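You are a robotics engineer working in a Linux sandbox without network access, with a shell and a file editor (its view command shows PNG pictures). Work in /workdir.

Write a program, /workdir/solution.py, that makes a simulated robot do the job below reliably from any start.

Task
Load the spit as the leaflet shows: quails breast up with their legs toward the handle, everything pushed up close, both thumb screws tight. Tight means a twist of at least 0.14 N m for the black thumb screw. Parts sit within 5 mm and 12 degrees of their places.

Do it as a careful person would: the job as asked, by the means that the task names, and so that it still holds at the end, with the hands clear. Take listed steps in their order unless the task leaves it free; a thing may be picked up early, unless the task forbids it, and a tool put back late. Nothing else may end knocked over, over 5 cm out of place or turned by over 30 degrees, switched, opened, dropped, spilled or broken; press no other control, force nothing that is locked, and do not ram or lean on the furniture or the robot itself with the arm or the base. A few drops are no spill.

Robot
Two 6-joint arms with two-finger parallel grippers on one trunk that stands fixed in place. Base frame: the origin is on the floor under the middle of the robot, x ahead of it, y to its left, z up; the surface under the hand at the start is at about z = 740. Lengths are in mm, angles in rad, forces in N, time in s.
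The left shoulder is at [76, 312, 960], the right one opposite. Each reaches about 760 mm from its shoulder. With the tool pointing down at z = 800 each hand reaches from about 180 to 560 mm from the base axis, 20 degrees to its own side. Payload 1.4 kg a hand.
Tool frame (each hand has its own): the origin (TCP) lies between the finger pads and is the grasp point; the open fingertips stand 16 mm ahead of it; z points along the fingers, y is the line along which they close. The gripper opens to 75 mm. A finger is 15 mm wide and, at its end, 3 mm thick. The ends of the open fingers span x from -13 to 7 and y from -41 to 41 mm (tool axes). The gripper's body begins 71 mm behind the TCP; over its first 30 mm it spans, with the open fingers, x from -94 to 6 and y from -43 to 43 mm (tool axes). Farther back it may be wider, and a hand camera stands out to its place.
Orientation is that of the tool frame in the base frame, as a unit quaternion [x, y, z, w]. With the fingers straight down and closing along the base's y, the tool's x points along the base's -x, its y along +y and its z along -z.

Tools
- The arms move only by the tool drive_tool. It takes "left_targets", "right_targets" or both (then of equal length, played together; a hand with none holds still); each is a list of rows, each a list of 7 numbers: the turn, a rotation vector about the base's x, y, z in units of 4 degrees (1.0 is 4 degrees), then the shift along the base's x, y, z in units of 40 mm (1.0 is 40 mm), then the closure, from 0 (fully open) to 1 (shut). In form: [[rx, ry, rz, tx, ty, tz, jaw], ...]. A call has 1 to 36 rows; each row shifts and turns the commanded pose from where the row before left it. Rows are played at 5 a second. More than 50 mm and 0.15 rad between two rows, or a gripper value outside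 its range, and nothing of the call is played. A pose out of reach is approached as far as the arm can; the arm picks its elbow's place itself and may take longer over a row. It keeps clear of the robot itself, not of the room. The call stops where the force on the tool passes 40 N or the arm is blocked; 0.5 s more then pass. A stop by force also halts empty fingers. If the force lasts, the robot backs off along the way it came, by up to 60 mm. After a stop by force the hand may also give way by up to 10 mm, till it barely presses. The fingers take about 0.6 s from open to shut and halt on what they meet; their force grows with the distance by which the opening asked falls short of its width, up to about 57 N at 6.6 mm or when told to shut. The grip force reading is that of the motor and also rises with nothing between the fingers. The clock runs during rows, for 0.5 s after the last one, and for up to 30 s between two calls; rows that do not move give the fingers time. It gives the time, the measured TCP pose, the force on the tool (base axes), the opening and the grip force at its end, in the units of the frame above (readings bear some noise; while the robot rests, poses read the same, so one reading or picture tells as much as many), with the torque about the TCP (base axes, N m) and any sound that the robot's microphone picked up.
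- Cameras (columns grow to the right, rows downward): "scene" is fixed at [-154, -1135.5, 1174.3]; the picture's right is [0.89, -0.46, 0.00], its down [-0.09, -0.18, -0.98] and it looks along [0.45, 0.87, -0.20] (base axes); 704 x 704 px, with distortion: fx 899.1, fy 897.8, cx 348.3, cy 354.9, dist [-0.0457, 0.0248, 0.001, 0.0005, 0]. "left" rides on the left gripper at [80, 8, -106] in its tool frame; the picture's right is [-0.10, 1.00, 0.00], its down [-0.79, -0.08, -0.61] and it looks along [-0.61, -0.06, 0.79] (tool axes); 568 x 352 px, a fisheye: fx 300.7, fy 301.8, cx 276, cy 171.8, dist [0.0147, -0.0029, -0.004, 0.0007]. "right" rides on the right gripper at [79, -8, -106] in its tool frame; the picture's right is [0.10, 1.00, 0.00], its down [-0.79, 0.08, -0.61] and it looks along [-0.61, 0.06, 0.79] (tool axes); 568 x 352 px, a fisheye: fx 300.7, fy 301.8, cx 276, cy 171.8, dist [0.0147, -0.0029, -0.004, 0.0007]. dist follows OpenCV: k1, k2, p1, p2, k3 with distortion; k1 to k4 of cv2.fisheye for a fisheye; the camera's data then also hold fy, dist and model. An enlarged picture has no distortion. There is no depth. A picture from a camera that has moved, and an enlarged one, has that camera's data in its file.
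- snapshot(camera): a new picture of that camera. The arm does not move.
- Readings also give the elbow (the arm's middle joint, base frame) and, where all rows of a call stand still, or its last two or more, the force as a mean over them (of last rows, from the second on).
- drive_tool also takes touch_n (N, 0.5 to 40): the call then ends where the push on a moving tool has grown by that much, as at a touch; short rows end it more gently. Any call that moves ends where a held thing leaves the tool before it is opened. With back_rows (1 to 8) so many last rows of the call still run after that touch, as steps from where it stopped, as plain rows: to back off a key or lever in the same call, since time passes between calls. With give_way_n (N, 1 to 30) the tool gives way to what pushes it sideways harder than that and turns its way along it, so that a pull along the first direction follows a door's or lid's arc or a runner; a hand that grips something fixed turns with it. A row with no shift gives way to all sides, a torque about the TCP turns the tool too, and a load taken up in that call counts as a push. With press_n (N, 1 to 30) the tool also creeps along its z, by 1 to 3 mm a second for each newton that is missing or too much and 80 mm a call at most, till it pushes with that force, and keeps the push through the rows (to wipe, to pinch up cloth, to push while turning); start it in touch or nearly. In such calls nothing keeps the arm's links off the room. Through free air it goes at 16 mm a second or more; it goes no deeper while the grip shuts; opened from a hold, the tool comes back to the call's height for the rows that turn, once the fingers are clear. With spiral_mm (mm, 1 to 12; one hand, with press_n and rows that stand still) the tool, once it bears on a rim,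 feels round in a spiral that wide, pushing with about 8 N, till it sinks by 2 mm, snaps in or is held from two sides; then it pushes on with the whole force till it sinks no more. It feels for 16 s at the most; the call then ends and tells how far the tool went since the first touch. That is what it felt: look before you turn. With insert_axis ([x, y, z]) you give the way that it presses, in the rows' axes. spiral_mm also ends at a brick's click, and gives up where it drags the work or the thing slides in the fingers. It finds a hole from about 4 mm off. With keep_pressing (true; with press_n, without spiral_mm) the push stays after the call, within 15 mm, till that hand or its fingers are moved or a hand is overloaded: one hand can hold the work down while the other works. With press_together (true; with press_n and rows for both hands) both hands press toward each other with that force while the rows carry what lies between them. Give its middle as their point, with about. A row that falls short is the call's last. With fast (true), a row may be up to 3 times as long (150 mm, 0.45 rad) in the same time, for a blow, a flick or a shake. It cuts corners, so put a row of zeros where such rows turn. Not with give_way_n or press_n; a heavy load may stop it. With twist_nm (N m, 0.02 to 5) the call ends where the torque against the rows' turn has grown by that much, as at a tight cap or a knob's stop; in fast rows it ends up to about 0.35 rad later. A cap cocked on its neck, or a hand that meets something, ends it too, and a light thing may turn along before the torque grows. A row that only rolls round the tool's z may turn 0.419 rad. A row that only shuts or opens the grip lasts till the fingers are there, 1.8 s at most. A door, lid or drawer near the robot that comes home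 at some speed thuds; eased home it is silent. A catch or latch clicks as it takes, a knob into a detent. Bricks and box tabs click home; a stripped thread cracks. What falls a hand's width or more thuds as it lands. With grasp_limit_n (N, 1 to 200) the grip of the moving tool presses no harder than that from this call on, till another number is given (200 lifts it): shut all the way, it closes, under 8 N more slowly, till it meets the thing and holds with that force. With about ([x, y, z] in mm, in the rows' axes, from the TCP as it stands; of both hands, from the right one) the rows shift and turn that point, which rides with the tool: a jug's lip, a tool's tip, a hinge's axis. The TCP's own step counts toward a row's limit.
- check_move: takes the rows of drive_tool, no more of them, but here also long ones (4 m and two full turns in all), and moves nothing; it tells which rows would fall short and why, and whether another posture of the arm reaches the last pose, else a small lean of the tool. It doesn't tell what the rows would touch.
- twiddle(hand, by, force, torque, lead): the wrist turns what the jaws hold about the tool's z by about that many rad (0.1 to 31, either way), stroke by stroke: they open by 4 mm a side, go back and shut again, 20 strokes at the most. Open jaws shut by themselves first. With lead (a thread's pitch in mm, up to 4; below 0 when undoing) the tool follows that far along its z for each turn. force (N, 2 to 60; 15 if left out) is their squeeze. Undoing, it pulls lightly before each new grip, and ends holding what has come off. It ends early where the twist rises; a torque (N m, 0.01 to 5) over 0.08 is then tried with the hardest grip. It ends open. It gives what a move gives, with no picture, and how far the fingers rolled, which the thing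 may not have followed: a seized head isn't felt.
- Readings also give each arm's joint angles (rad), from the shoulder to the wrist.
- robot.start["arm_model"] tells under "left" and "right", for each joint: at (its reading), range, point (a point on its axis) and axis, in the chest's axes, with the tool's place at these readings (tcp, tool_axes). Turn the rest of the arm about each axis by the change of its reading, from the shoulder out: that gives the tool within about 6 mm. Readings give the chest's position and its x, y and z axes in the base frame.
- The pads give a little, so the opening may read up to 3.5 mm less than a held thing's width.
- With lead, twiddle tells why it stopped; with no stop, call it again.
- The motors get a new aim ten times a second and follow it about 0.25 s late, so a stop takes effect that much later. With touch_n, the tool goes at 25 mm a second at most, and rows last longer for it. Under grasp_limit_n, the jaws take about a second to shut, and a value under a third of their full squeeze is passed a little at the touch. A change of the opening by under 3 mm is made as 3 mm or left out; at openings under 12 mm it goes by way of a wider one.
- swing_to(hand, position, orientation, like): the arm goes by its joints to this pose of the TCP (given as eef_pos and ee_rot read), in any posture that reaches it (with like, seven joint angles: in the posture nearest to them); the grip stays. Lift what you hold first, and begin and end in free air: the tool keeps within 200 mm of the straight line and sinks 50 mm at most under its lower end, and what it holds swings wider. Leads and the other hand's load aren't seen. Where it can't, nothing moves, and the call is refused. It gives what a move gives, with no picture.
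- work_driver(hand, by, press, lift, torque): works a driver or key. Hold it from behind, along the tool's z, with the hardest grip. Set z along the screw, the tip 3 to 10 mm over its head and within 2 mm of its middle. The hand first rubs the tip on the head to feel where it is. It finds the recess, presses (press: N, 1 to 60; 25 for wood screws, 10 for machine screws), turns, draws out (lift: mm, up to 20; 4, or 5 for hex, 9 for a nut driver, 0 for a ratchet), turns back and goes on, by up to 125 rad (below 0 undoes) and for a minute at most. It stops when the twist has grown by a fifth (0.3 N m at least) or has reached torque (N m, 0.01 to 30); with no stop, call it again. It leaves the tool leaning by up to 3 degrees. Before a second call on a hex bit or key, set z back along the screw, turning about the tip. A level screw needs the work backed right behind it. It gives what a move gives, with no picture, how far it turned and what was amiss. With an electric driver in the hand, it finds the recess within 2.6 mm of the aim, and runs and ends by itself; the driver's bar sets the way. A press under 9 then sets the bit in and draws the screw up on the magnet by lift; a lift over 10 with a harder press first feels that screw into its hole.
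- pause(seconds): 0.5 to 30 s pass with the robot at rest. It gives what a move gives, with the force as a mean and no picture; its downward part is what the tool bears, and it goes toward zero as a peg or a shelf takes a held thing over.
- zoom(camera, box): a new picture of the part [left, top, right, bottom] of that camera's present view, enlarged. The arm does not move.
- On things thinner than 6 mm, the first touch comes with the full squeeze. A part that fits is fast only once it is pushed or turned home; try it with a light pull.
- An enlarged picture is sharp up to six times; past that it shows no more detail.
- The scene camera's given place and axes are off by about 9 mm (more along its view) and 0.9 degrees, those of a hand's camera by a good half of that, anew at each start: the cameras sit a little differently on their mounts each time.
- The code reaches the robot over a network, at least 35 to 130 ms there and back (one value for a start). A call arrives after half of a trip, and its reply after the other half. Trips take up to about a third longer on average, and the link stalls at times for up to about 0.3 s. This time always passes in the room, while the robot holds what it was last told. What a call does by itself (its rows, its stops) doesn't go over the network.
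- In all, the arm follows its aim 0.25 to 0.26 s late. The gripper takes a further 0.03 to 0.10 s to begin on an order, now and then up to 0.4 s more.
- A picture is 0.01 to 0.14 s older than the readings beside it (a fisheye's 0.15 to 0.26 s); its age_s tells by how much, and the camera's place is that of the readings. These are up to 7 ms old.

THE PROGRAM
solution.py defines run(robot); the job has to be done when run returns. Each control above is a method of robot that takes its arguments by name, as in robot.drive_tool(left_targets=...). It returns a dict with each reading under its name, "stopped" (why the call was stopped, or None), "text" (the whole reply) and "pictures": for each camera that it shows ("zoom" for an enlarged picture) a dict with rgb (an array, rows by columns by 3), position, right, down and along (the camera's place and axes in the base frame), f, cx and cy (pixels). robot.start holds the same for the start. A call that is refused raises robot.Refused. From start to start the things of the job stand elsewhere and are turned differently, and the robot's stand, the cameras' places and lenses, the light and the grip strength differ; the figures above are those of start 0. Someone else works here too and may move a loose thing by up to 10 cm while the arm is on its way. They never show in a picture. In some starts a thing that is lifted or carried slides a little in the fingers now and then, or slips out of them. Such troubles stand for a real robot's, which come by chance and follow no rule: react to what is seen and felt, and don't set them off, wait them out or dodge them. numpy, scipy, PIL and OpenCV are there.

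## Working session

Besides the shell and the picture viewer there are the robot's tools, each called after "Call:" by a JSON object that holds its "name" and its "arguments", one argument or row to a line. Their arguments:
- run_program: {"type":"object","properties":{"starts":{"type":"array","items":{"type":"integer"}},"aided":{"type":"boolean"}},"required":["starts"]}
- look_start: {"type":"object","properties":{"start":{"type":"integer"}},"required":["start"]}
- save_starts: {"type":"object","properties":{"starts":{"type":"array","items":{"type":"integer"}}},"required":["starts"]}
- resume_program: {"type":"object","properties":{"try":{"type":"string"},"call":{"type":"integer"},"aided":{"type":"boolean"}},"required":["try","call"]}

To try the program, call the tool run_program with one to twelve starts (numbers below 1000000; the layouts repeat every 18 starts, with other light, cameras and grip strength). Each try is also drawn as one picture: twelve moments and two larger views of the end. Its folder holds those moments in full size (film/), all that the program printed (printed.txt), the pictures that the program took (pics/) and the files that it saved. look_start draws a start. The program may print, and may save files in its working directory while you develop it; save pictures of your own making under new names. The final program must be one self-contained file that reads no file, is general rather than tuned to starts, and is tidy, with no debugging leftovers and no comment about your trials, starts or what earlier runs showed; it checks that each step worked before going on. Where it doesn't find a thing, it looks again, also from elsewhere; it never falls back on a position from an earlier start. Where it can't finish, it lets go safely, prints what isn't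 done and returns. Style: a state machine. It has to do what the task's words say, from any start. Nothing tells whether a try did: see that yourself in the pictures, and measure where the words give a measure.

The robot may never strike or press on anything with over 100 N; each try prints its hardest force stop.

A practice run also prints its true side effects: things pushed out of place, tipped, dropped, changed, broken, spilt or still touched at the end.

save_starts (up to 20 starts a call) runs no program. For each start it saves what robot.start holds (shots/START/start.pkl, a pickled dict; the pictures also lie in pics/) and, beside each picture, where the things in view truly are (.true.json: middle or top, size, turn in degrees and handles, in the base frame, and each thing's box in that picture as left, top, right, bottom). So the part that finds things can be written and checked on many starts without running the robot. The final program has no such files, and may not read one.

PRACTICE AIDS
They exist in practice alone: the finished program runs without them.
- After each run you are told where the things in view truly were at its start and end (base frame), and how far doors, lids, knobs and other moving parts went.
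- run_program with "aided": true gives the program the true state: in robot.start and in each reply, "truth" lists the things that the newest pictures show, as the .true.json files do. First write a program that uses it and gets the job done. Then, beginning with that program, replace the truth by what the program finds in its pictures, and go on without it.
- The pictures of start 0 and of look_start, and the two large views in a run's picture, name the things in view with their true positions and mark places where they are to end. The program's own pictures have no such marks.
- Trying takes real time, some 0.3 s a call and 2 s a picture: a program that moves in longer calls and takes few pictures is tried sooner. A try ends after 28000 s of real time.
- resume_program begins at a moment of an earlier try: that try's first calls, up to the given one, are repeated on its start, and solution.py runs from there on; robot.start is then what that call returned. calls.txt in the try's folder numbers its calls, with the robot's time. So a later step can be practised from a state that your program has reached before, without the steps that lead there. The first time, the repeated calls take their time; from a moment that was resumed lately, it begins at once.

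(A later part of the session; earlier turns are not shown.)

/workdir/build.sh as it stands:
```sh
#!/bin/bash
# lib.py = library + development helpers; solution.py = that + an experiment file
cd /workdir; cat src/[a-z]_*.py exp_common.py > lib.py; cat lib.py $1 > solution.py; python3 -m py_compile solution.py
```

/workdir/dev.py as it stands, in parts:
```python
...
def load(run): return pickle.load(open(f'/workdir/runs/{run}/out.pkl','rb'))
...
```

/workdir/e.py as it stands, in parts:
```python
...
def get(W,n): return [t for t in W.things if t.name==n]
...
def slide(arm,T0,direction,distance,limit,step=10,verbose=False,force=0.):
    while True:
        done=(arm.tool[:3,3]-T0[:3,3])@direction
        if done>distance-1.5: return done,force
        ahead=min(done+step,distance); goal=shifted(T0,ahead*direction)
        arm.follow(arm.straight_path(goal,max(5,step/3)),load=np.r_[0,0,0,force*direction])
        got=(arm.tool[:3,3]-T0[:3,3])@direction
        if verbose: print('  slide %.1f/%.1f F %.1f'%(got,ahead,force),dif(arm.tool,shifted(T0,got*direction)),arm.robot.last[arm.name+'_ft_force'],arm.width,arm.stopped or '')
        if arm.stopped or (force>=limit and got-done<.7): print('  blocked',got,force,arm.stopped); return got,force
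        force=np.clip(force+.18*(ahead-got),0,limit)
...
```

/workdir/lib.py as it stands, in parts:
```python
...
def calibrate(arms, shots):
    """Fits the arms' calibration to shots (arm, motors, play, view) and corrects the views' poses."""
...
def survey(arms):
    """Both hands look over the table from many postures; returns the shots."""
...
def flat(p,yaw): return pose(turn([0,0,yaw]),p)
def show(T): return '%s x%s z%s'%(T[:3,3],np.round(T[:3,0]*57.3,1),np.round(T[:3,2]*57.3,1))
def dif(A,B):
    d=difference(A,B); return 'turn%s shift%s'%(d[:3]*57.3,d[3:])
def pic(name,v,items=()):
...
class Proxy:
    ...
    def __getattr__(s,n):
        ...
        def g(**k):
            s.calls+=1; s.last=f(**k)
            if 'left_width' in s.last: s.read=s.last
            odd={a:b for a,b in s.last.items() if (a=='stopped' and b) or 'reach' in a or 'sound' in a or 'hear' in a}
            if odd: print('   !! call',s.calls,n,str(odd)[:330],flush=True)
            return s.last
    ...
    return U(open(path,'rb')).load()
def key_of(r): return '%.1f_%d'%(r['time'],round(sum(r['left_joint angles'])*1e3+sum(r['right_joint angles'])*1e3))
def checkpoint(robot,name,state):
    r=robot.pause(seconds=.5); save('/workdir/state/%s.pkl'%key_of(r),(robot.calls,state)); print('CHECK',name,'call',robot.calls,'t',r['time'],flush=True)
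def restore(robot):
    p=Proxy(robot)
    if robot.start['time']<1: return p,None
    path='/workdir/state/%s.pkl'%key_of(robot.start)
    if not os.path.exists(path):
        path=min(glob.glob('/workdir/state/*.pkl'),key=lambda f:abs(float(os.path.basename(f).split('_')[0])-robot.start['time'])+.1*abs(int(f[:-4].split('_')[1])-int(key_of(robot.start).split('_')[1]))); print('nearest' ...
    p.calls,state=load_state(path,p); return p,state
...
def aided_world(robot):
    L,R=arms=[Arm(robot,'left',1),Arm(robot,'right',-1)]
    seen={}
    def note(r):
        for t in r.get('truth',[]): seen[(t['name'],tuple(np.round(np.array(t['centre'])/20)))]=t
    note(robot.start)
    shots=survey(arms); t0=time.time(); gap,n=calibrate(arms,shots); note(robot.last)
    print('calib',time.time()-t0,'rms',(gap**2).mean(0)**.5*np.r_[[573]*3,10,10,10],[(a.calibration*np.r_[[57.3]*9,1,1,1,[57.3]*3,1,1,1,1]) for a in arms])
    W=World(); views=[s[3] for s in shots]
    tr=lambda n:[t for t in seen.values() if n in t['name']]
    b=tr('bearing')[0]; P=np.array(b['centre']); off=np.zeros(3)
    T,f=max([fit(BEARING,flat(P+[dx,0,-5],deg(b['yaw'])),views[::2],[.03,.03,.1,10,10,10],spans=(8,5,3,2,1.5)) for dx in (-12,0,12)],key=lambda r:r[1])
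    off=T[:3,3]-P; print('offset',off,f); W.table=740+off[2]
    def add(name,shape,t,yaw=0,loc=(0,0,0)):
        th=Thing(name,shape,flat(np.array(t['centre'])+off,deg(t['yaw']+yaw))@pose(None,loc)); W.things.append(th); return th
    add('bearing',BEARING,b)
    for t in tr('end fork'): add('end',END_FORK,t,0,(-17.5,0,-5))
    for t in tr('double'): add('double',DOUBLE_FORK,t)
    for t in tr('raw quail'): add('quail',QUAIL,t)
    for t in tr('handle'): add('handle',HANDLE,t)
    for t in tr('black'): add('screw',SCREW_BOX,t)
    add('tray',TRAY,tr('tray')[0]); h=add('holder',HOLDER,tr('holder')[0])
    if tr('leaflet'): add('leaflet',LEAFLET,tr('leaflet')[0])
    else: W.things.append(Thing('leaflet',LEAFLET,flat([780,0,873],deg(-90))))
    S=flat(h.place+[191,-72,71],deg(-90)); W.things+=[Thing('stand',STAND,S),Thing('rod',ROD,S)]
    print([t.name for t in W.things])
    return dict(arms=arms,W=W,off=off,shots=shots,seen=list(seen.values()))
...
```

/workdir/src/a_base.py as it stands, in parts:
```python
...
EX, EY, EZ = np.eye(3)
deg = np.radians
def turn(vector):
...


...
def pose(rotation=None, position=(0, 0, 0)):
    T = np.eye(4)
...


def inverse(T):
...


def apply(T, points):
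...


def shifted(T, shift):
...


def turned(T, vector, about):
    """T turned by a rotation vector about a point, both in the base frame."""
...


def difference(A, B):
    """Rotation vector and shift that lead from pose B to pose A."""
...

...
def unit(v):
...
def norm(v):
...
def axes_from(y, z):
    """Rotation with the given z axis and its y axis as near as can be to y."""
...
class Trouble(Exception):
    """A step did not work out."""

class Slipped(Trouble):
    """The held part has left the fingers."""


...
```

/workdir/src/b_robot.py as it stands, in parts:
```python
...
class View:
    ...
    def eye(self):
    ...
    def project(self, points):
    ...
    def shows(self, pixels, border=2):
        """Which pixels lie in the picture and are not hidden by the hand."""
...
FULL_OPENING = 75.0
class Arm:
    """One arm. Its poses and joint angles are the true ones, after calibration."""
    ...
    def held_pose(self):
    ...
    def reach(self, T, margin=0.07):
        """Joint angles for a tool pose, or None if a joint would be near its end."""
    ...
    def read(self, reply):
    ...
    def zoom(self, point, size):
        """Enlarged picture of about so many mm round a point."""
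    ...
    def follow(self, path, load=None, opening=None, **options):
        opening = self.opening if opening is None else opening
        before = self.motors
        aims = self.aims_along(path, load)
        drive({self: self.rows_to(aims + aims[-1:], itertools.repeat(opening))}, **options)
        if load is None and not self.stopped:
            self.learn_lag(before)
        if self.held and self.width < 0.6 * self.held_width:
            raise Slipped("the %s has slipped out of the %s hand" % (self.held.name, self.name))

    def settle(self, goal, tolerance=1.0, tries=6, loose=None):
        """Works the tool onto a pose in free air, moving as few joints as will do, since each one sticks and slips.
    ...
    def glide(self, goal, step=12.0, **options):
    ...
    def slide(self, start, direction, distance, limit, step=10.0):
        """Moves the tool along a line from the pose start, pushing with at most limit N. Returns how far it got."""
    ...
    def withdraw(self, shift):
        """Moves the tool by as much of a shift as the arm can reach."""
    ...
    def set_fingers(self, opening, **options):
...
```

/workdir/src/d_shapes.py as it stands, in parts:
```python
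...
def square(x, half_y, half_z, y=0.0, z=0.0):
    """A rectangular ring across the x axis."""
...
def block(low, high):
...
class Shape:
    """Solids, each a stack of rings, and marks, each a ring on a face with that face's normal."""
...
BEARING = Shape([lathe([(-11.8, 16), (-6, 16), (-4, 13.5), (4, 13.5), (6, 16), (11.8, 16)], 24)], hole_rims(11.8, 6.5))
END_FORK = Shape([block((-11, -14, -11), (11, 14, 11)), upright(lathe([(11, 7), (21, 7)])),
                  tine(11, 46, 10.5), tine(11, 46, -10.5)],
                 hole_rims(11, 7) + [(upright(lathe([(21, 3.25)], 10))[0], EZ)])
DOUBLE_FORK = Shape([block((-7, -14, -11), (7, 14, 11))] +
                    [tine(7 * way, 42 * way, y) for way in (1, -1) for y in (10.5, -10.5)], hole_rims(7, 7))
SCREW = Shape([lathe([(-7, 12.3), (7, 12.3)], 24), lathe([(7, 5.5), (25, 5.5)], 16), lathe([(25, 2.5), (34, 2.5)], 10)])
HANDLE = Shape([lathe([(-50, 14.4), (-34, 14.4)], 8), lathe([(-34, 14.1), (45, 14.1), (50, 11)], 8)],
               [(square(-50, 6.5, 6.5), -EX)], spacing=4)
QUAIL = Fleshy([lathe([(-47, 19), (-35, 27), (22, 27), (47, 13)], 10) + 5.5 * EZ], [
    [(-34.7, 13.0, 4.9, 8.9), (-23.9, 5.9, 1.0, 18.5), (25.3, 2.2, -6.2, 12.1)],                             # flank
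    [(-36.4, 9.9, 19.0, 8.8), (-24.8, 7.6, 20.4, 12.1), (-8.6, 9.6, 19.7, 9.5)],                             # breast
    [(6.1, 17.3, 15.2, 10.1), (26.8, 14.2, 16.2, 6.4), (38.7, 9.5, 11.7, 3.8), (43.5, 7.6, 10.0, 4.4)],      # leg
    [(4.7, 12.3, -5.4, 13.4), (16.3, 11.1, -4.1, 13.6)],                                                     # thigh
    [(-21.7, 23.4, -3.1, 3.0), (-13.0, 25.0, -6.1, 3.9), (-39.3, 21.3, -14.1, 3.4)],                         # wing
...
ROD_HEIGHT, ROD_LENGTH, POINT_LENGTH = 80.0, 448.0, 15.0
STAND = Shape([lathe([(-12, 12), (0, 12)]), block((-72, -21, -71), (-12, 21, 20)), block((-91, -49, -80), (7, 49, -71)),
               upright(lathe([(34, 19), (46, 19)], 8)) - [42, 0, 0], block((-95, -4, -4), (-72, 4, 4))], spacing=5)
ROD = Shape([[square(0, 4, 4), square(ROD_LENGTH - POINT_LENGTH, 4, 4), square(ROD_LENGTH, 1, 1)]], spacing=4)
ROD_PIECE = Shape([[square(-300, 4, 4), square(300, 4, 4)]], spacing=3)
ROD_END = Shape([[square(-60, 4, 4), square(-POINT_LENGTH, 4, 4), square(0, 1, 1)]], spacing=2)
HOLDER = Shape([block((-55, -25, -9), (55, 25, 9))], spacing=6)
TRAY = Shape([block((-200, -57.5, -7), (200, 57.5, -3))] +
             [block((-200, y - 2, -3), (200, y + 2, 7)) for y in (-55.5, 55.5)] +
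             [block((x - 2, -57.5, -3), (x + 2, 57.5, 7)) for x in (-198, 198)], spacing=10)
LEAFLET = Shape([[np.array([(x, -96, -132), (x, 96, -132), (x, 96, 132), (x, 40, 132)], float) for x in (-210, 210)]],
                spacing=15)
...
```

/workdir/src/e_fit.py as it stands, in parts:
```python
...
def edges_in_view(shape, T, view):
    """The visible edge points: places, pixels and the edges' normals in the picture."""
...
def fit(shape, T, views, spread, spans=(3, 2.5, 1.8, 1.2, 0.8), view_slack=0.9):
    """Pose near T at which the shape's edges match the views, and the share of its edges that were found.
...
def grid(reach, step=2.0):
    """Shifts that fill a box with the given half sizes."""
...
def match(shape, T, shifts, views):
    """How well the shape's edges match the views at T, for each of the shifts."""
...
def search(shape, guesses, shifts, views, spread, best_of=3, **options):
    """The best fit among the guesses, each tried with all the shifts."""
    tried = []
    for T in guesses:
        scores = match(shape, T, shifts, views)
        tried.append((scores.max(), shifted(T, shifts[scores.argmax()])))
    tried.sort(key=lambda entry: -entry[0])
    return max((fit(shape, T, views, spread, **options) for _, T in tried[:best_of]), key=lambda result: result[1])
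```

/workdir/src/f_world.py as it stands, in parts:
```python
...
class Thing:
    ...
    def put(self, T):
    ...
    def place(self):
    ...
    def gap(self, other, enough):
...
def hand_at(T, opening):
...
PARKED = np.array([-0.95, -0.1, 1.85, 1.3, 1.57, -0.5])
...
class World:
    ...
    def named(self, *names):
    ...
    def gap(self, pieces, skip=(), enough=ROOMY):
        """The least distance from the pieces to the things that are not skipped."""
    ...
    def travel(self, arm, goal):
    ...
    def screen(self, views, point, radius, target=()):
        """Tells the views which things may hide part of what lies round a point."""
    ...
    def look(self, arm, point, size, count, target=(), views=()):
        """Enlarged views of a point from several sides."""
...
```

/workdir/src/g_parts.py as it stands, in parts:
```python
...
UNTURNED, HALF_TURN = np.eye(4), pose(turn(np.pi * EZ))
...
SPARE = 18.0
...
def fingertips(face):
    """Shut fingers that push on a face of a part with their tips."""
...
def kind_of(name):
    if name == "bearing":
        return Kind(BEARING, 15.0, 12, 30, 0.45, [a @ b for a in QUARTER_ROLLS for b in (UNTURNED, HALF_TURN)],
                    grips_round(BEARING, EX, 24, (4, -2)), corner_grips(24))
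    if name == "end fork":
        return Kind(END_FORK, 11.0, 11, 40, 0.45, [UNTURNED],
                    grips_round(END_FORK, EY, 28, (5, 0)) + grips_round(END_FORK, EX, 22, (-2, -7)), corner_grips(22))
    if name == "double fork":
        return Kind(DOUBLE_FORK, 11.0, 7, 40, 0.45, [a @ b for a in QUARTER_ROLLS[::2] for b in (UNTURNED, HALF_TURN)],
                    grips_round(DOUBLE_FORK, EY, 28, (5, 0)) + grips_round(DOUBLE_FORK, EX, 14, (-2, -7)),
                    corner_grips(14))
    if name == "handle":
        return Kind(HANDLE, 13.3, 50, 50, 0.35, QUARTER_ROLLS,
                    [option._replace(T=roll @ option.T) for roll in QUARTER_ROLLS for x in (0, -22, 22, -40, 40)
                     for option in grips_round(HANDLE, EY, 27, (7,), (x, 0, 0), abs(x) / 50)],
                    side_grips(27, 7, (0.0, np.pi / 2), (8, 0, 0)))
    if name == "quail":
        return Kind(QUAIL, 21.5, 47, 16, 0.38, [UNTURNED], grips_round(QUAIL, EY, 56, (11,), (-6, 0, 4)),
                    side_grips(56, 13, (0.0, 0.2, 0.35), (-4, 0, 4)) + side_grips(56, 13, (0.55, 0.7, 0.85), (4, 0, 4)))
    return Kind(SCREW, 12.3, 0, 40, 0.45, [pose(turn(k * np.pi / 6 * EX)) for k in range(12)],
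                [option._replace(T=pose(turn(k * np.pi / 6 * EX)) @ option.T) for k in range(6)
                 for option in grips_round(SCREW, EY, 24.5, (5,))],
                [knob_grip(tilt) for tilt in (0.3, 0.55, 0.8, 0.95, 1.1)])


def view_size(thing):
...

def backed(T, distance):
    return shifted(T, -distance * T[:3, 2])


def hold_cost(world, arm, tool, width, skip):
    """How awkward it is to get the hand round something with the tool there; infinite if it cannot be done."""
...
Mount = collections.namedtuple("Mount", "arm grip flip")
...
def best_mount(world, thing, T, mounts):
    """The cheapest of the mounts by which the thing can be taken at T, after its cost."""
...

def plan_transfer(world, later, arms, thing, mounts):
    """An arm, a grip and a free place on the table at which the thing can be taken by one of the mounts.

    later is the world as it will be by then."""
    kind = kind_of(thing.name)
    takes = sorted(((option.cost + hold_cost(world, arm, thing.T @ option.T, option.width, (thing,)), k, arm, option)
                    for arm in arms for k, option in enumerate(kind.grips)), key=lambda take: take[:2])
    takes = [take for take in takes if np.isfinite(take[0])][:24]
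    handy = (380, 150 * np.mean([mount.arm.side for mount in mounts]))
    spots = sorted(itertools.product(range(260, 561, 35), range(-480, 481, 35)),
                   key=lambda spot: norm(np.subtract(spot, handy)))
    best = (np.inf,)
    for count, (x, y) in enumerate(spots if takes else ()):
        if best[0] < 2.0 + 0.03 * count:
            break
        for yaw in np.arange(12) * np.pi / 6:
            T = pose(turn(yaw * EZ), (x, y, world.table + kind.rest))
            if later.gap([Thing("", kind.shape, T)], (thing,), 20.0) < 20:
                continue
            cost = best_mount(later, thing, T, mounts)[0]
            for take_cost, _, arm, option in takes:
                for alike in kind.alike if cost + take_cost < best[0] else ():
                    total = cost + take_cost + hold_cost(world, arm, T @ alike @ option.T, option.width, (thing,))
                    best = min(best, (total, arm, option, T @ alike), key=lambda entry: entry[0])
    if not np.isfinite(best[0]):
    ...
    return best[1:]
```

```bash
cd /workdir && python3 - <<'E'
s=open('src/d_shapes.py').read()
s=s.replace('''ROD_PIECE = Shape([[square(-300, 4, 4), square(300, 4, 4)]], spacing=3)
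''','')
open('src/d_shapes.py','w').write(s)
s=open('src/e_fit.py').read()
s=s.replace("scores = match(shape, T, shifts, views)","scores = match(shape, T, shifts, views) - 0.001 * norm(shifts)")
open('src/e_fit.py','w').write(s)
s=open('src/g_parts.py').read()
s=s.replace('''def backed(T, distance):''','''def locate(name, guesses, shifts, views, spread):
    """The pose of a part near one of the guesses, and the share of its edges that were found."""
    spans = (5, 4, 3, 2.5, 2, 1.5, 1.2) if name == "quail" else (3, 2.5, 1.8, 1.2, 0.8)
    return search(kind_of(name).shape, guesses, shifts, views, spread, spans=spans,
                  view_slack=0.9 if len(views) > 1 else 0.05)


def swung(T, axis, angles, about=None):
    return [turned(T, angle * axis, T[:3, 3] if about is None else about) for angle in angles]


def backed(T, distance):''')
open('src/g_parts.py','w').write(s)
E
cat > src/i_hands.py <<'E'


# ---------------------------------------------------------------------------
# Handling parts
# ---------------------------------------------------------------------------
class Hands:
    """Taking, checking and putting down parts."""

    def __init__(self, robot):
        self.arms = [Arm(robot, "left", 1), Arm(robot, "right", -1)]
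        self.world = World()

    def use(self, arm, opening=None):
        """Gets the other arm out of the way and sets the fingers."""
        for other in self.arms:
            if other is not arm and norm(other.q - PARKED) > 0.2:
                self.world.travel(other, PARKED)
        if opening is not None and abs(opening - arm.opening) > 1:
            arm.set_fingers(opening, grasp_limit_n=20)

    def nearest_arm(self, point):
        return self.arms[0 if point[1] > 0 else 1]

    def go(self, arm, tool):
        q = arm.reach(tool, 0.04)
        if q is None:
            raise Trouble("the %s arm does not reach where it has to go" % arm.name)
        self.world.travel(arm, q)

    def views_of(self, thing, count, arm=None):
        arm = arm or self.nearest_arm(thing.place)
        self.use(arm, FULL_OPENING)
        views = self.world.look(arm, thing.place, view_size(thing), count, [thing])
        return self.world.screen(views, thing.place, view_size(thing) / 2, [thing])

    def observe(self, thing):
        """Measures a part that lies on the table."""
        views = self.views_of(thing, 3)
        rolls = 0.01 if thing.name == "screw" else 0.2 if thing.name in ("bearing", "handle") else 0.03
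        T, found = locate(thing.name, swung(thing.T, EZ, (0, -0.12, 0.12, -0.25, 0.25)), grid([12, 12, 6]), views,
                          (rolls, 0.1 if thing.name == "screw" else 0.03, 0.1, 5, 5, 5))
        if found < kind_of(thing.name).sure:
            raise Missing("the %s is not where it was" % thing.name)
        thing.put(T)

    def take(self, arm, thing, option):
        """Shuts the fingers on a part, after a last look at it from close by."""
        kind = kind_of(thing.name)
        self.use(arm, min(option.width + SPARE, FULL_OPENING))
        self.go(arm, backed(thing.T @ option.T, 30))
        views = self.world.screen([arm.zoom(thing.place, view_size(thing))], thing.place, 50, [thing])
        T, found = locate(thing.name, swung(thing.T, EZ, (0, -0.08, 0.08)), grid([6, 6, 0], 1.0), views,
                          (0.02, 0.01, 0.05, 1.5, 1.5, 1))
        if found < 0.85 * kind.sure:
            raise Missing("the %s is not where it was" % thing.name)
        goal = T @ option.T
        arm.glide(backed(goal, 12))
        arm.settle(backed(goal, 12), 1.5, 3, goal[:3, 2])
        arm.glide(goal, 5)
        arm.settle(goal, 1.2, 4)
        grasp = inverse(T) @ arm.tool
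        arm.set_fingers(0, grasp_limit_n=kind.squeeze)
        if abs(arm.width + 1 - option.width) > 2 + 0.14 * option.width:
            raise Missing("the fingers did not get hold of the %s" % thing.name)
        arm.held, arm.grasp, arm.held_width = thing, grasp, arm.width

    def lift(self, arm, thing, option):
        self.take(arm, thing, option)
        arm.withdraw(24 * EZ)
        self.check_hold(arm)

    def check_hold(self, arm):
        """Measures how the held part sits in the fingers; returns the view."""
        thing, kind = arm.held, kind_of(arm.held.name)
        view = arm.zoom(arm.held_pose[:3, 3], view_size(thing) + 25)
        tool, soft = arm.tool, thing.name == "quail"
        tips = apply(tool, (0, 0, 8))
        guesses = swung(arm.held_pose, tool[:3, 2], (0, -0.1, 0.1, -0.2, 0.2) if soft else (0,), tips)
        spread = (0.03, 0.04, 0.06, 2, 2, 1.5) if soft else (0.05, 0.05, 0.05, 1.5, 1.5, 1.5)
        T, found = locate(thing.name, guesses, grid([4, 6, 0] if soft else [2, 0, 2], 1.0) @ tool[:3, :3].T, [view], spread)
        if found < kind.sure + 0.1:
            guesses = [T for guess in guesses for T in swung(guess, tool[:3, 1], np.arange(-4, 5) * 0.1, tips)]
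            wider = locate(thing.name, guesses, grid([9, 3, 6], 1.5) @ tool[:3, :3].T, [view], spread)
            T, found = wider if wider[1] > found + 0.05 else (T, found)
        if found < 0.6 * kind.sure:
            raise Trouble("the %s does not sit in the fingers as it should" % thing.name)
        arm.grasp = inverse(T) @ tool
        return view

    def let_go(self, arm, spare=SPARE):
        thing = arm.held
        thing.put(arm.held_pose)
        arm.held = None
        arm.set_fingers(min(arm.width + spare, FULL_OPENING))
        arm.withdraw(-35 * arm.tool[:3, 2])

    def put_down(self, arm, T):
        self.go(arm, shifted(T @ arm.grasp, 22 * EZ))
        self.check_hold(arm)
        start = shifted(T @ arm.grasp, 6 * EZ)
        arm.glide(start)
        arm.settle(start, 1.5, 2)
        arm.slide(start, -EZ, 12, 1.0, 4)
        self.let_go(arm)


# ---------------------------------------------------------------------------
# Working along the rod (s: mm from the collar)
# ---------------------------------------------------------------------------
Step = collections.namedtuple("Step", "name seat flip entry")
Step.__doc__ = """entry: how far before its seat a part meets the tines or the quail before it."""
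LEAFLET_STEPS = [Step("bearing", 12, UNTURNED, 0), Step("end fork", 35, UNTURNED, 0), Step("quail", 93, UNTURNED, 35),
                 Step("double fork", 147, UNTURNED, 20), Step("quail", 201, UNTURNED, 35),
                 Step("double fork", 255, UNTURNED, 20), Step("quail", 309, UNTURNED, 35),
                 Step("end fork", 367, HALF_TURN, 20), Step("handle", 428, UNTURNED, 0)]
QUAIL_REAR_WALLS = 29.0


class Loader(Hands):
    """Threading parts onto the rod and pushing them home."""

    def __init__(self, robot):
        super().__init__(robot)
        self.rod, self.length, self.loaded = None, ROD_LENGTH, []

    @property
    def along(self):
        return self.rod.T[:3, 0]

    def slot(self, s, aside=0.0, yaw=0.0):
        return self.rod.T @ pose(turn(yaw * EZ), (s, aside, 0))

    def on_rod(self, T):
        return inverse(self.rod.T) @ T

    def rod_error(self, view, s, covers):
        """How far to the side of its known place a view shows the rod."""
        piece = Shape([[square(max(-s, -110), 4, 4), square(min(self.length - POINT_LENGTH - s, 110), 4, 4)]])
        bare = copy.copy(view)
        bare.screens = [Thing("", Shape([block(thing.shape.low, thing.shape.high)], spacing=50), thing.T)
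                        if thing.name == "quail" else thing for thing in covers]
        T, found = search(piece, [self.slot(s)], grid([0, 4, 2], 1.0) @ self.rod.T[:3, :3].T, [bare],
                          (0.01, 0.003, 0.003, 0.01, 1.5, 1.5), spans=(1.5, 1.2, 0.8), view_slack=0.05)
        return (T[:3, 3] - self.slot(s)[:3, 3]) * (found > 0.45)

    def held_error(self, arm):
        """Checks the hold, and returns where the rod truly is for the arm in this posture."""
        view = self.check_hold(arm)
        s = min(self.on_rod(arm.held_pose)[0, 3], self.length - 30)
        return self.rod_error(view, s, self.loaded + [Thing(arm.held.name, arm.held.shape, arm.held_pose)])

    def stops(self, step):
        """Where a part waits before the point, and where it is safely on the rod."""
        kind = kind_of(step.name)
        lead = -apply(step.flip, kind.shape.corners)[:, 0].min()
        return self.length + lead + 22, max(self.length - 32, step.seat)

    def rod_mounts(self, step):
        kind, mounts = kind_of(step.name), []
        for arm, option in itertools.product(self.arms, kind.mounts):
            if all(arm.reach(backed(self.slot(s) @ option.T, back), 0.1) is not None
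                   for s, back in zip(self.stops(step), (0, 25))) and \
                    arm.reach(self.slot(self.stops(step)[1] - 8) @ option.T, 0.1) is not None:
                flips = [step.flip @ alike for alike in kind.alike]
                mounts += [Mount(arm, option._replace(T=inverse(flip) @ option.T), flip) for flip in flips]
        return mounts

    def thread(self, arm, step, flip):
        """Brings the held part over the rod's point."""
        waiting, safe = self.stops(step)
        mouth = self.length + kind_of(step.name).half
        self.go(arm, self.slot(waiting) @ flip @ arm.grasp)
        for lift in (0, 2.5, -2.5):
            near = self.slot(mouth + 9) @ flip @ arm.grasp
            arm.glide(near)
            arm.settle(near, 1.5, 3, self.along)
            error = self.held_error(arm) + lift * EZ
            start = shifted(self.slot(mouth + 5) @ flip @ arm.grasp, error)
            arm.glide(start, 5)
            arm.settle(start, 1.2, 4, self.along)
            if arm.slide(start, -self.along, 28, 4, 8) > 24:
                start = shifted(self.slot(mouth - 23) @ flip @ arm.grasp, error)
                arm.slide(start, -self.along, mouth - 23 - safe, 6, 16)
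                return
        raise Trouble("the %s does not go onto the rod" % step.name)

    def farthest(self, arm, option, s, goal):
        """How far toward the goal an arm can take a grip, given in the rod's frame."""
        while s > goal and all(arm.reach(backed(self.slot(s - 4) @ option, back), 0.09) is not None for back in (0, 25)):
            s -= 4
        return max(s, goal)

    def best_reach(self, thing, options, s, goal):
        """The arm and the grip that get a part farthest toward the goal, and how far that is."""
        skip, ranked = (thing, self.rod, *self.loaded[-1:]), []
        for arm, option in itertools.product(self.arms, options):
            cost = option.cost + hold_cost(self.world, arm, self.slot(s) @ option.T, option.width, skip)
            if np.isfinite(cost):
                end = self.farthest(arm, option.T, s, goal)
                if self.world.gap(hand_at(self.slot(end) @ option.T, max(option.width + 8, 0)), skip, 3.0) > 2:
                    ranked.append((cost + 0.04 * (end - goal) + (end > goal), len(ranked), arm, option, end))
        if not ranked or min(ranked)[4] > max(s - 8, goal):
            raise Trouble("no hand reaches the %s on the rod" % thing.name)
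        return min(ranked)[2:]

    def regrip(self, thing, step, flip):
        s = self.on_rod(thing.T)[0, 3]
        arm, option, _ = self.best_reach(thing, kind_of(step.name).mounts, s, step.seat - 6)
        self.take(arm, thing, option._replace(T=inverse(flip) @ option.T))
        return arm

    def centre(self, arm, flip):
        """Sets the held part straight on the rod, where it is."""
        for _ in range(2):
            error = self.held_error(arm)
            goal = shifted(self.slot(self.on_rod(arm.held_pose)[0, 3]) @ flip @ arm.grasp, error)
            miss = norm(difference(goal, arm.tool) * [45, 45, 45, 1, 1, 1])
            if miss > 1.5:
                arm.glide(goal, 4)
                arm.settle(goal, 1.0, 4, self.along)
            if miss < 5:
                return

    def carry(self, arm, step, flip):
        """Takes the held part along the rod; tells whether this hand can go on to its seat."""
        s = self.on_rod(arm.held_pose)[0, 3]
        end = self.farthest(arm, flip @ arm.grasp, s, step.seat - 4)
        stop = max(end, step.seat + 46)
        if s > stop + 2:
            arm.slide(self.slot(s) @ flip @ arm.grasp, -self.along, s - stop, 6, 30)
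            if self.on_rod(arm.held_pose)[0, 3] > stop + 8:
                raise Trouble("the %s sticks on the rod" % step.name)
        return end <= step.seat + (-2 if step.name == "quail" else 6)

    def mate(self, arm, step, flip):
        """Gets tines and quail into each other, feeling for the way to both sides if need be."""
        soft = step.name == "quail"
        partner = self.on_rod(self.loaded[-1].T)
        ahead = partner[:3, 0] * np.sign(partner[0, 0])
        target = partner[1, 3] + ahead[1] * (44 if soft else QUAIL_REAR_WALLS)
        first = step.seat + step.entry + 6
        way = 22 if soft else first - step.seat - 7
        for offset in (0, 2.2, -2.2, 4.4, -4.4, 0, 6.6, -6.6) if soft else (0, 2, -2, 4, -4):
            aim = self.slot(first, target + offset) if soft else self.slot(first, 0, -np.clip((target + offset) / 42, -0.13, 0.13))
            arm.glide(aim @ flip @ arm.grasp, 6)
            error = self.held_error(arm)
            start = shifted(aim @ flip @ arm.grasp, error)
            arm.settle(start, 0.9, 5, self.along)
            if arm.slide(start, -self.along, way, 3, 8) > way - 4:
                if soft:
                    start = shifted(self.slot(first - way) @ flip @ arm.grasp, error)
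                    arm.slide(start, -self.along, first - way - step.seat + 8, 5, 8)
                return self.centre(arm, flip)
        raise Trouble("the tines do not go into the quail")

    def push_home(self, thing, step, flip):
        """Pushes a part along the rod with the tips of the shut fingers until it stops."""
        for _ in range(3):
            s = self.on_rod(thing.T)[0, 3] + 9
            arm, option, end = self.best_reach(thing, fingertips(kind_of(step.name).half), s, step.seat - 9)
            start = self.slot(s) @ option.T
            self.use(arm, 0)
            self.go(arm, backed(start, 25))
            arm.glide(start, 8)
            arm.settle(start, 1.5, 3, self.along)
            got = arm.slide(start, -self.along, s - end, 6, 18)
            thing.put(self.slot(s - got) @ flip)
            arm.withdraw(7 * self.along)
            arm.withdraw(-25 * arm.tool[:3, 2])
            if got < s - end - 3 or end < step.seat - 4:
                return

    def measure_on_rod(self, thing, reach=8):
        """Looks at a part on the rod and returns its pose in the rod's frame."""
        views, s = self.views_of(thing, 2), self.on_rod(thing.T)[0, 3]
        covers = self.loaded + [thing] * (thing not in self.loaded)
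        for view in views:
            view.T = shifted(view.T, -self.rod_error(view, min(s, self.length - 30), covers))
        soft = thing.name == "quail"
        T, found = locate(thing.name, swung(thing.T, EZ, (0, -0.07, 0.07)),
                          grid([reach, 6 * soft, 0], 1.0) @ self.rod.T[:3, :3].T, views,
                          (0.08, 0.02, 0.07, 4, 3 if soft else 0.5, 1.5 if soft else 0.5))
        if found < 0.8 * kind_of(thing.name).sure:
            raise Missing("the %s is not seen on the rod" % thing.name)
        thing.put(T)
        return self.on_rod(T)
E
python3 - <<'E'
s=open('/workdir/src/a_base.py').read()
s=s.replace('''class Slipped(Trouble):
    """The held part has left the fingers."""
''','''class Missing(Trouble):
    """A part is not where it was thought to be."""
''')
open('/workdir/src/a_base.py','w').write(s)
s=open('/workdir/src/b_robot.py').read()
s=s.replace('''            raise Slipped("the %s has slipped out of the %s hand" % (self.held.name, self.name))
''','''            thing, self.held = self.held, None
            thing.put(self.held_pose)
            raise Missing("the %s has slipped out of the %s hand" % (thing.name, self.name))
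''')
open('/workdir/src/b_robot.py','w').write(s)
E
cat > exp_common.py <<'E'

import pickle,time,os,sys,glob,traceback
np.set_printoptions(precision=1,suppress=True,linewidth=220)
def flat(p,yaw): return pose(turn([0,0,yaw]),p)
def show(T): return '%s x%s z%s'%(T[:3,3],np.round(T[:3,0]*57.3,1),np.round(T[:3,2]*57.3,1))
def dif(A,B):
    d=difference(A,B); return 'turn%s shift%s'%(d[:3]*57.3,d[3:])
def overlay(v,items=()):
    im=v.rgb[...,::-1].copy()
    for shape,T in items:
        for a in edges_in_view(shape,T,v)[1]: cv2.circle(im,tuple(int(x) for x in a*8),8,(0,0,255),-1,cv2.LINE_AA,3)
    return im
def pic(name,v,items=()): cv2.imwrite(name+'.png',overlay(v,items))
def montage(ims,n=3,size=400,name='m.png'):
    m=[cv2.resize(cv2.imread(i) if isinstance(i,str) else i if isinstance(i,np.ndarray) else i.rgb[...,::-1],(size,size)) for i in ims]; m+=[m[0]*0]*(-len(m)%n)
    cv2.imwrite(name,np.vstack([np.hstack(m[i:i+n]) for i in range(0,len(m),n)]))
LOG=[]; ROBOT=[None]
def log(*a):
    r=ROBOT[0]
    with open('log.txt','a') as f: print('%4d'%(r.calls if r else 0),*a,file=f)
class Proxy:
    def __init__(s,r,calls=0): s.r=r; s.calls=calls; s.start=r.start; s.Refused=r.Refused; s.last=s.read=r.start; s.truth=r.start.get('truth',[]); ROBOT[0]=s
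    def __getattr__(s,n):
        f=getattr(s.r,n)
        def g(**k):
            s.calls+=1; s.last=f(**k)
            if 'left_width' in s.last: s.read=s.last
            if s.last.get('truth'): s.truth=s.last['truth']
            odd={a:b for a,b in s.last.items() if (a=='stopped' and b) or 'reach' in a or 'sound' in a or 'hear' in a}
            if odd: log('!!',n,str(odd)[:250])
            return s.last
        return g
def save(path,obj):
    class P(pickle.Pickler):
        def persistent_id(s,o):
            if isinstance(o,Proxy): return 'robot'
            if isinstance(o,type) and globals().get(o.__name__) is o: return o.__name__
            if isinstance(o,Shape):
                for k,v in globals().items():
                    if v is o: return k
            if isinstance(o,View): o._slopes={}; o.maps={}
    with open(path,'wb') as f: P(f,2).dump(obj)
def load_state(path,robot=None):
    class U(pickle.Unpickler):
        def persistent_load(s,p): return robot if p=='robot' else globals()[p]
    return U(open(path,'rb')).load()
def key_of(r): return '%.1f_%d'%(r['time'],round(sum(r['left_joint angles'])*1e3+sum(r['right_joint angles'])*1e3))
def checkpoint(robot,name,state):
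    r=robot.pause(seconds=.5); save('/workdir/state/%s.pkl'%key_of(r),(robot.calls,state)); log('CHECK',name,'call',robot.calls,'t',r['time'])
def restore(robot):
    p=Proxy(robot)
    if robot.start['time']<1: return p,None
    path='/workdir/state/%s.pkl'%key_of(robot.start)
    if not os.path.exists(path):
        path=min(glob.glob('/workdir/state/*.pkl'),key=lambda f:abs(float(os.path.basename(f).split('_')[0])-robot.start['time'])+.1*abs(int(f[:-4].split('_')[1])-int(key_of(robot.start).split('_')[1]))); print('nearest',path,key_of(robot.start))
    p.calls,state=load_state(path,p); return p,state
TRUE_NAME={'bearing':'bearing','end fork':'end fork','double fork':'double','quail':'raw quail','handle':'handle','screw':'black'}
def true_near(name,P):
    c=[t for t in ROBOT[0].truth if TRUE_NAME.get(name,name) in t['name']] if ROBOT[0] else []
    if not c: return ''
    t=min(c,key=lambda t:norm(np.array(t['centre'])-P)); return 'TRUE %s y%d t%d'%([int(x) for x in t['centre']],t['yaw'],t['tilt'])
def spy():
    G=globals()
    def wrap(owner,name,after):
        f=owner[name] if isinstance(owner,dict) else getattr(owner,name)
        def g(*a,**k):
            t0=time.time(); r=f(*a,**k); after(r,time.time()-t0,*a,**k); return r
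        owner.__setitem__(name,g) if isinstance(owner,dict) else setattr(owner,name,g)
    def located(r,dt,name,guesses,shifts,views,spread):
        T,f=r; who=sys._getframe(2).f_code.co_name
        log(' ',who,name,'%.2f'%f,T[:3,3],'y%.1f'%np.degrees(np.arctan2(T[1,0],T[0,0])),dif(inverse(guesses[0])@T,np.eye(4)),true_near(name,T[:3,3]))
        cv2.imwrite('f%04d_%s.jpg'%(ROBOT[0].calls,who),np.hstack([cv2.resize(overlay(v,[(kind_of(name).shape,T)]),(400,400)) for v in views[:3]]))
    wrap(G,'locate',located)
    wrap(Arm,'slide',lambda r,dt,arm,start,d,dist,limit,*a:log('  slide',arm.name,'%.1f/%.1f'%(r,dist),dif(arm.tool,shifted(start,r*d)),arm.width))
    wrap(Loader,'rod_error',lambda r,dt,*a:log('  rod_error',r))
    wrap(Loader,'best_reach',lambda r,dt,j,thing,o,s,goal:log('  best_reach',r[0].name,show(r[1].T),'from %.0f to %.0f goal %.0f'%(s,r[2],goal),'%.1fs'%dt))
    wrap(G,'plan_transfer',lambda r,dt,*a:log('  transfer',r[0].name,show(r[1].T),'to',show(r[2]),'%.1fs'%dt))
    wrap(Hands,'take',lambda r,dt,j,arm,thing,o:log('  took',arm.name,thing.name,arm.width,show(o.T)))
def aided_setup(job,robot):
    arms,W=job.arms,job.world; seen={}
    def note(r):
        for t in r.get('truth',[]): seen[(t['name'],tuple(np.round(np.array(t['centre'])/20)))]=t
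    note(robot.start)
    shots=survey(arms); gap,n=calibrate(arms,shots); note(robot.last); views=[s[3] for s in shots]
    tr=lambda n:[t for t in seen.values() if n in t['name']]
    b=tr('bearing')[0]; P=np.array(b['centre'])
    T,f=max([fit(BEARING,flat(P+[dx,0,-5],deg(b['yaw'])),views[::2],[.03,.03,.1,10,10,10],spans=(8,5,3,2,1.5)) for dx in (-12,0,12)],key=lambda r:r[1])
    off=T[:3,3]-P; log('offset',off,f); W.table=740+off[2]
    def add(name,shape,t,yaw=0,loc=(0,0,0)):
        th=Thing(name,shape,flat(np.array(t['centre'])+off,deg(t['yaw']+yaw))@pose(None,loc)); W.things.append(th); return th
    add('bearing',BEARING,b)
    for t in tr('end fork'): add('end fork',END_FORK,t,0,(-17.5,0,-5))
    for t in tr('double'): add('double fork',DOUBLE_FORK,t)
    for t in tr('raw quail'): add('quail',QUAIL,t,0,(0,0,-5.5))
    for t in tr('handle'): add('handle',HANDLE,t)
    for t in tr('black'):
        th=add('screw',SCREW,t); P=th.place
        vs=sorted(views,key=lambda v:norm(v.eye-P)+1e4*(not v.shows(v.project(P[None]),20)[0]))[:6]
        T,f=search(SCREW,[pose(turn(y*EZ)@turn(k*EY),np.r_[P[:2],W.table+12.6]-9*np.array([np.cos(y),np.sin(y),0])) for y in np.arange(24)*np.pi/12 for k in (0,deg(20))],grid([10,10,4]),vs,(.01,.1,.1,5,5,5)); th.put(T); log('screw',show(T),f)
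    add('tray',TRAY,tr('tray')[0]); h=add('holder',HOLDER,tr('holder')[0])
    if tr('leaflet'): add('leaflet',LEAFLET,tr('leaflet')[0])
    else: W.things.append(Thing('leaflet',LEAFLET,flat([780,0,873],deg(-90))))
    S=flat(h.place+[200,-74,70],deg(-90)); stand,rod=Thing('stand',STAND,S),Thing('rod',ROD,S); W.things+=[stand,rod]
    L,R=arms; job.use(L); sv=W.look(L,rod.place,150,3,[rod,stand]); job.use(R); tv=W.look(R,apply(rod.T,[430,0,0]),110,3,[rod])
    T,f1=search(STAND,[rod.T],grid([14,14,8]),sv,[.02,.02,.03,8,8,8]); E,f2=search(ROD_END,[T@pose(None,[448,0,0])],grid([14,16,12]),tv,[.02,.02,.03,8,8,8])
    x=unit(E[:3,3]-T[:3,3]); job.length=norm(E[:3,3]-T[:3,3]); rod.put(pose(axes_from(np.cross(EZ,x),np.cross(x,np.cross(EZ,x))),T[:3,3])); stand.put(rod.T); job.rod=rod
    log('rod',show(rod.T),job.length,f1,f2); save('/workdir/v/survey_%d.pkl'%os.getpid(),dict(shots=shots,seen=list(seen.values()),sv=sv,tv=tv,rod=rod.T,off=off))
E
cat > exp7.py <<'E'
def later_world(job):
    W=copy.copy(job.world); W.things=W.things+[Thing(s.name,kind_of(s.name).shape,job.slot(s.seat)@s.flip) for s in LEAFLET_STEPS]; return W
def fetch(job,thing,mounts):
    for n in range(3):
        job.observe(thing); c,m=best_mount(job.world,thing,thing.T,mounts); log('mount cost',c)
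        if c<3.5: job.lift(m.arm,thing,m.grip); return m.arm,m.flip
        arm,g,T=plan_transfer(job.world,job.world,job.arms,thing,mounts); job.lift(arm,thing,g); job.put_down(arm,T)
def load_one(job,robot,step):
    W=job.world; mounts=job.rod_mounts(step); log('STEP',step.name,step.seat,len(mounts))
    thing=min([t for t in W.named(step.name) if t not in job.loaded],key=lambda t:min(best_mount(W,t,t.T,mounts)[0],5)+.001*t.place[1])
    arm,flip=fetch(job,thing,mounts); job.thread(arm,step,flip)
    if step.name!='handle':
        while not job.carry(arm,step,flip) and step.entry:
            job.centre(arm,flip); job.let_go(arm); arm=job.regrip(thing,step,flip); job.centre(arm,flip)
        if step.entry: job.mate(arm,step,flip)
    job.let_go(arm,6 if step.entry==20 else 22)
    if step.name not in('quail','handle'): job.push_home(thing,step,flip)
    T=job.measure_on_rod(thing); log('SEATED',step.name,step.seat,show(T@inverse(flip))); job.loaded.append(thing); checkpoint(robot,step.name,job)
def run(robot):
    spy(); robot,job=restore(robot)
    if job is None:
        job=Loader(robot); aided_setup(job,robot); checkpoint(robot,'ready',job)
        W=job.world; later=later_world(job)
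        for t in W.named('bearing','end fork','double fork','handle','quail'):
            step=[s for s in LEAFLET_STEPS if s.name==t.name][0]
            if t.name!='bearing' and all(hold_cost(later,a,t.T@g.T,g.width,(t,))>3 for a in job.arms for g in kind_of(t.name).grips):
                log('CLEAR',t.name); job.observe(t); arm,g,T=plan_transfer(W,later,job.arms,t,job.rod_mounts(step)); job.lift(arm,t,g); job.put_down(arm,T)
        checkpoint(robot,'cleared',job)
    for step in LEAFLET_STEPS[len(job.loaded):]: load_one(job,robot,step)
E
./build.sh exp7.py
```

```text
(no output)
```

Call:
{"name": "run_program", "arguments": {
  "starts": [8],
  "aided": true
}}

```text
start 8: the program crashed; ended at 279 s after 160 calls; force stops 0; side effects: none; picture: runs/037_start8/film.png
truly, at the start (base frame, mm): brass spit bearing middle [452.0, 221.0, 755.0], turned -68.0 degrees; end fork middle [330.0, 175.0, 756.0], turned -19.0 degrees; raw quail middle [350.0, -38.0, 771.0], turned -81.0 degrees; double fork middle [463.0, 439.0, 751.0], turned -178.0 degrees; raw quail middle [359.0, -164.0, 771.0], turned -90.0 degrees; double fork middle [534.0, 233.0, 751.0], turned -103.0 degrees; raw quail middle [369.0, -289.0, 771.0], turned -82.0 degrees; end fork middle [464.0, 106.0, 756.0], turned -149.0 degrees; wooden spit handle middle [518.0, -45.0, 753.0], turned 45.0 degrees; black thumb screw middle [392.0, 358.0, 753.0], turned -89.0 degrees; black thumb screw middle [425.0, 310.0, 753.0], turned 173.0 degrees; steel quail tray middle [359.0, -163.0, 747.0], turned -85.0 degrees; thumb screw holder middle [340.0, 415.0, 749.0], turned -90.0 degrees
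truly, at the end (base frame, mm): brass spit bearing middle [452.0, 221.0, 755.0], turned -68.0 degrees; end fork middle [330.0, 175.0, 756.0], turned -19.0 degrees; raw quail middle [350.0, -38.0, 771.0], turned -81.0 degrees; double fork middle [463.0, 439.0, 751.0], turned -178.0 degrees; raw quail middle [359.0, -164.0, 771.0], turned -90.0 degrees; double fork middle [534.0, 233.0, 751.0], turned -103.0 degrees; raw quail middle [369.0, -289.0, 771.0], turned -82.0 degrees; end fork middle [481.0, -154.0, 756.0], turned -91.0 degrees; wooden spit handle middle [518.0, -45.0, 753.0], turned 45.0 degrees; black thumb screw middle [392.0, 358.0, 753.0], turned -89.0 degrees; black thumb screw middle [425.0, 310.0, 753.0], turned 173.0 degrees; thumb screw holder middle [340.0, 415.0, 749.0], turned -90.0 degrees; leaflet middle [730.0, 11.0, 873.0], turned -78.0 degrees
Traceback (most recent call last):
  File "solution.py", line 1695, in run
    log('CLEAR',t.name); job.observe(t); arm,g,T=plan_transfer(W,later,job.arms,t,job.rod_mounts(step)); job.lift(arm,t,g); job.put_down(arm,T)
                                                                                                         ~~~~~~~~^^^^^^^^^
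  File "solution.py", line 1343, in lift
    self.take(arm, thing, option)
    ~~~~~~~~~^^^^^^^^^^^^^^^^^^^^
  File "solution.py", line 1628, in g
    t0=time.time(); r=f(*a,**k); after(r,time.time()-t0,*a,**k); return r
                      ~^^^^^^^^
  File "solution.py", line 1325, in take
    self.go(arm, backed(thing.T @ option.T, 30))
    ~~~~~~~^^^^^^^^^^^^^^^^^^^^^^^^^^^^^^^^^^^^^
  File "solution.py", line 1303, in go
    self.world.travel(arm, q)
    ~~~~~~~~~~~~~~~~~^^^^^^^^
  File "solution.py", line 1066, in travel
    stops = self.route(arm, goal)
  File "solution.py", line 1062, in route
    raise Trouble("no clear way for the %s arm" % arm.name)
<run_path>.Trouble: no clear way for the left arm
```

```bash
cd /workdir && cut -c1-210 runs/037_start8/log.txt; ls runs/037_start8 | head -30
```

```text
  89 offset [-12.8   0.5  -5.8] 0.2526415921070332
  89 screw [389.4 364.1 748. ] x[-57.2  -2.3   1. ] z[ 1.   0.  57.3] 0.6187690887519584
  89 screw [408.2 302.4 748.1] x[ 5.4 57.   1.5] z[-0.1 -1.5 57.3] 0.6423709417582444
 109 rod [524.2 351.7 819.6] x[  1.  -57.3  -0.5] z[ 0.  -0.5 57.3] 452.1152049676333 0.37111462102339593 0.5993029600264533
 110 CHECK ready call 110 t 170.7
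 110 CLEAR end fork
 120   observe end fork 0.81 [465.8 120.9 746.9] y-148.2 turn[-0.2 -0.5  0.8] shift[-2.4 -4.8  1.6] TRUE [464, 106, 756] y-149 t0
 120   transfer right [ 8.   0.  13.9] x[ 49.6   0.  -28.6] z[-28.6   0.  -49.6] to [ 470.  -130.   745.2] x[ -0.  -57.3   0. ] z[ 0.   0.  57.3] 0.3s
 125   take end fork 0.74 [466.3 123.  747.1] y-148.2 turn[-0.5  0.   0.1] shift[-1.6 -1.5  0.2] TRUE [464, 106, 756] y-149 t0
 132   took right end fork 27.7 [ 8.   0.  13.9] x[ 49.6   0.  -28.6] z[-28.6   0.  -49.6]
 135   check_hold end fork 0.66 [460.9 118.9 755.4] y-147.6 turn[ 0.7 -0.1  0.6] shift[ 0.4 -1.1  0.4] TRUE [459, 102, 763] y-149 t2
 138   check_hold end fork 0.65 [ 464.1 -131.6  763. ] y-90.0 turn[-0.4  0.4 -0.3] shift[ 0.7 -0.1  0.4] TRUE [476, -158, 773] y-91 t1
 147   slide right 4.8/12.0 turn[-0.1  0.3 -0.1] shift[-0.2 -0.  -0. ] 27.7
 149 CLEAR double fork
 159   observe double fork 0.75 [519.  239.6 747.8] y-102.4 turn[-0.   0.3  0.6] shift[-5.5 -3.5  2.6] TRUE [534, 233, 751] y-103 t0
 159   transfer left [ 4.1  0.  15.5] x[ 55.3   0.  -14.8] z[-14.8   0.  -55.3] to [435.   10.  745.2] x[ 0.  57.3  0. ] z[ 0.   0.  57.3] 0.5s
calls.txt
f0120_observe.jpg
f0125_take.jpg
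f0135_check_hold.jpg
f0138_check_hold.jpg
f0159_observe.jpg
film
film.png
log.txt
pics
printed.txt
solution.py
```

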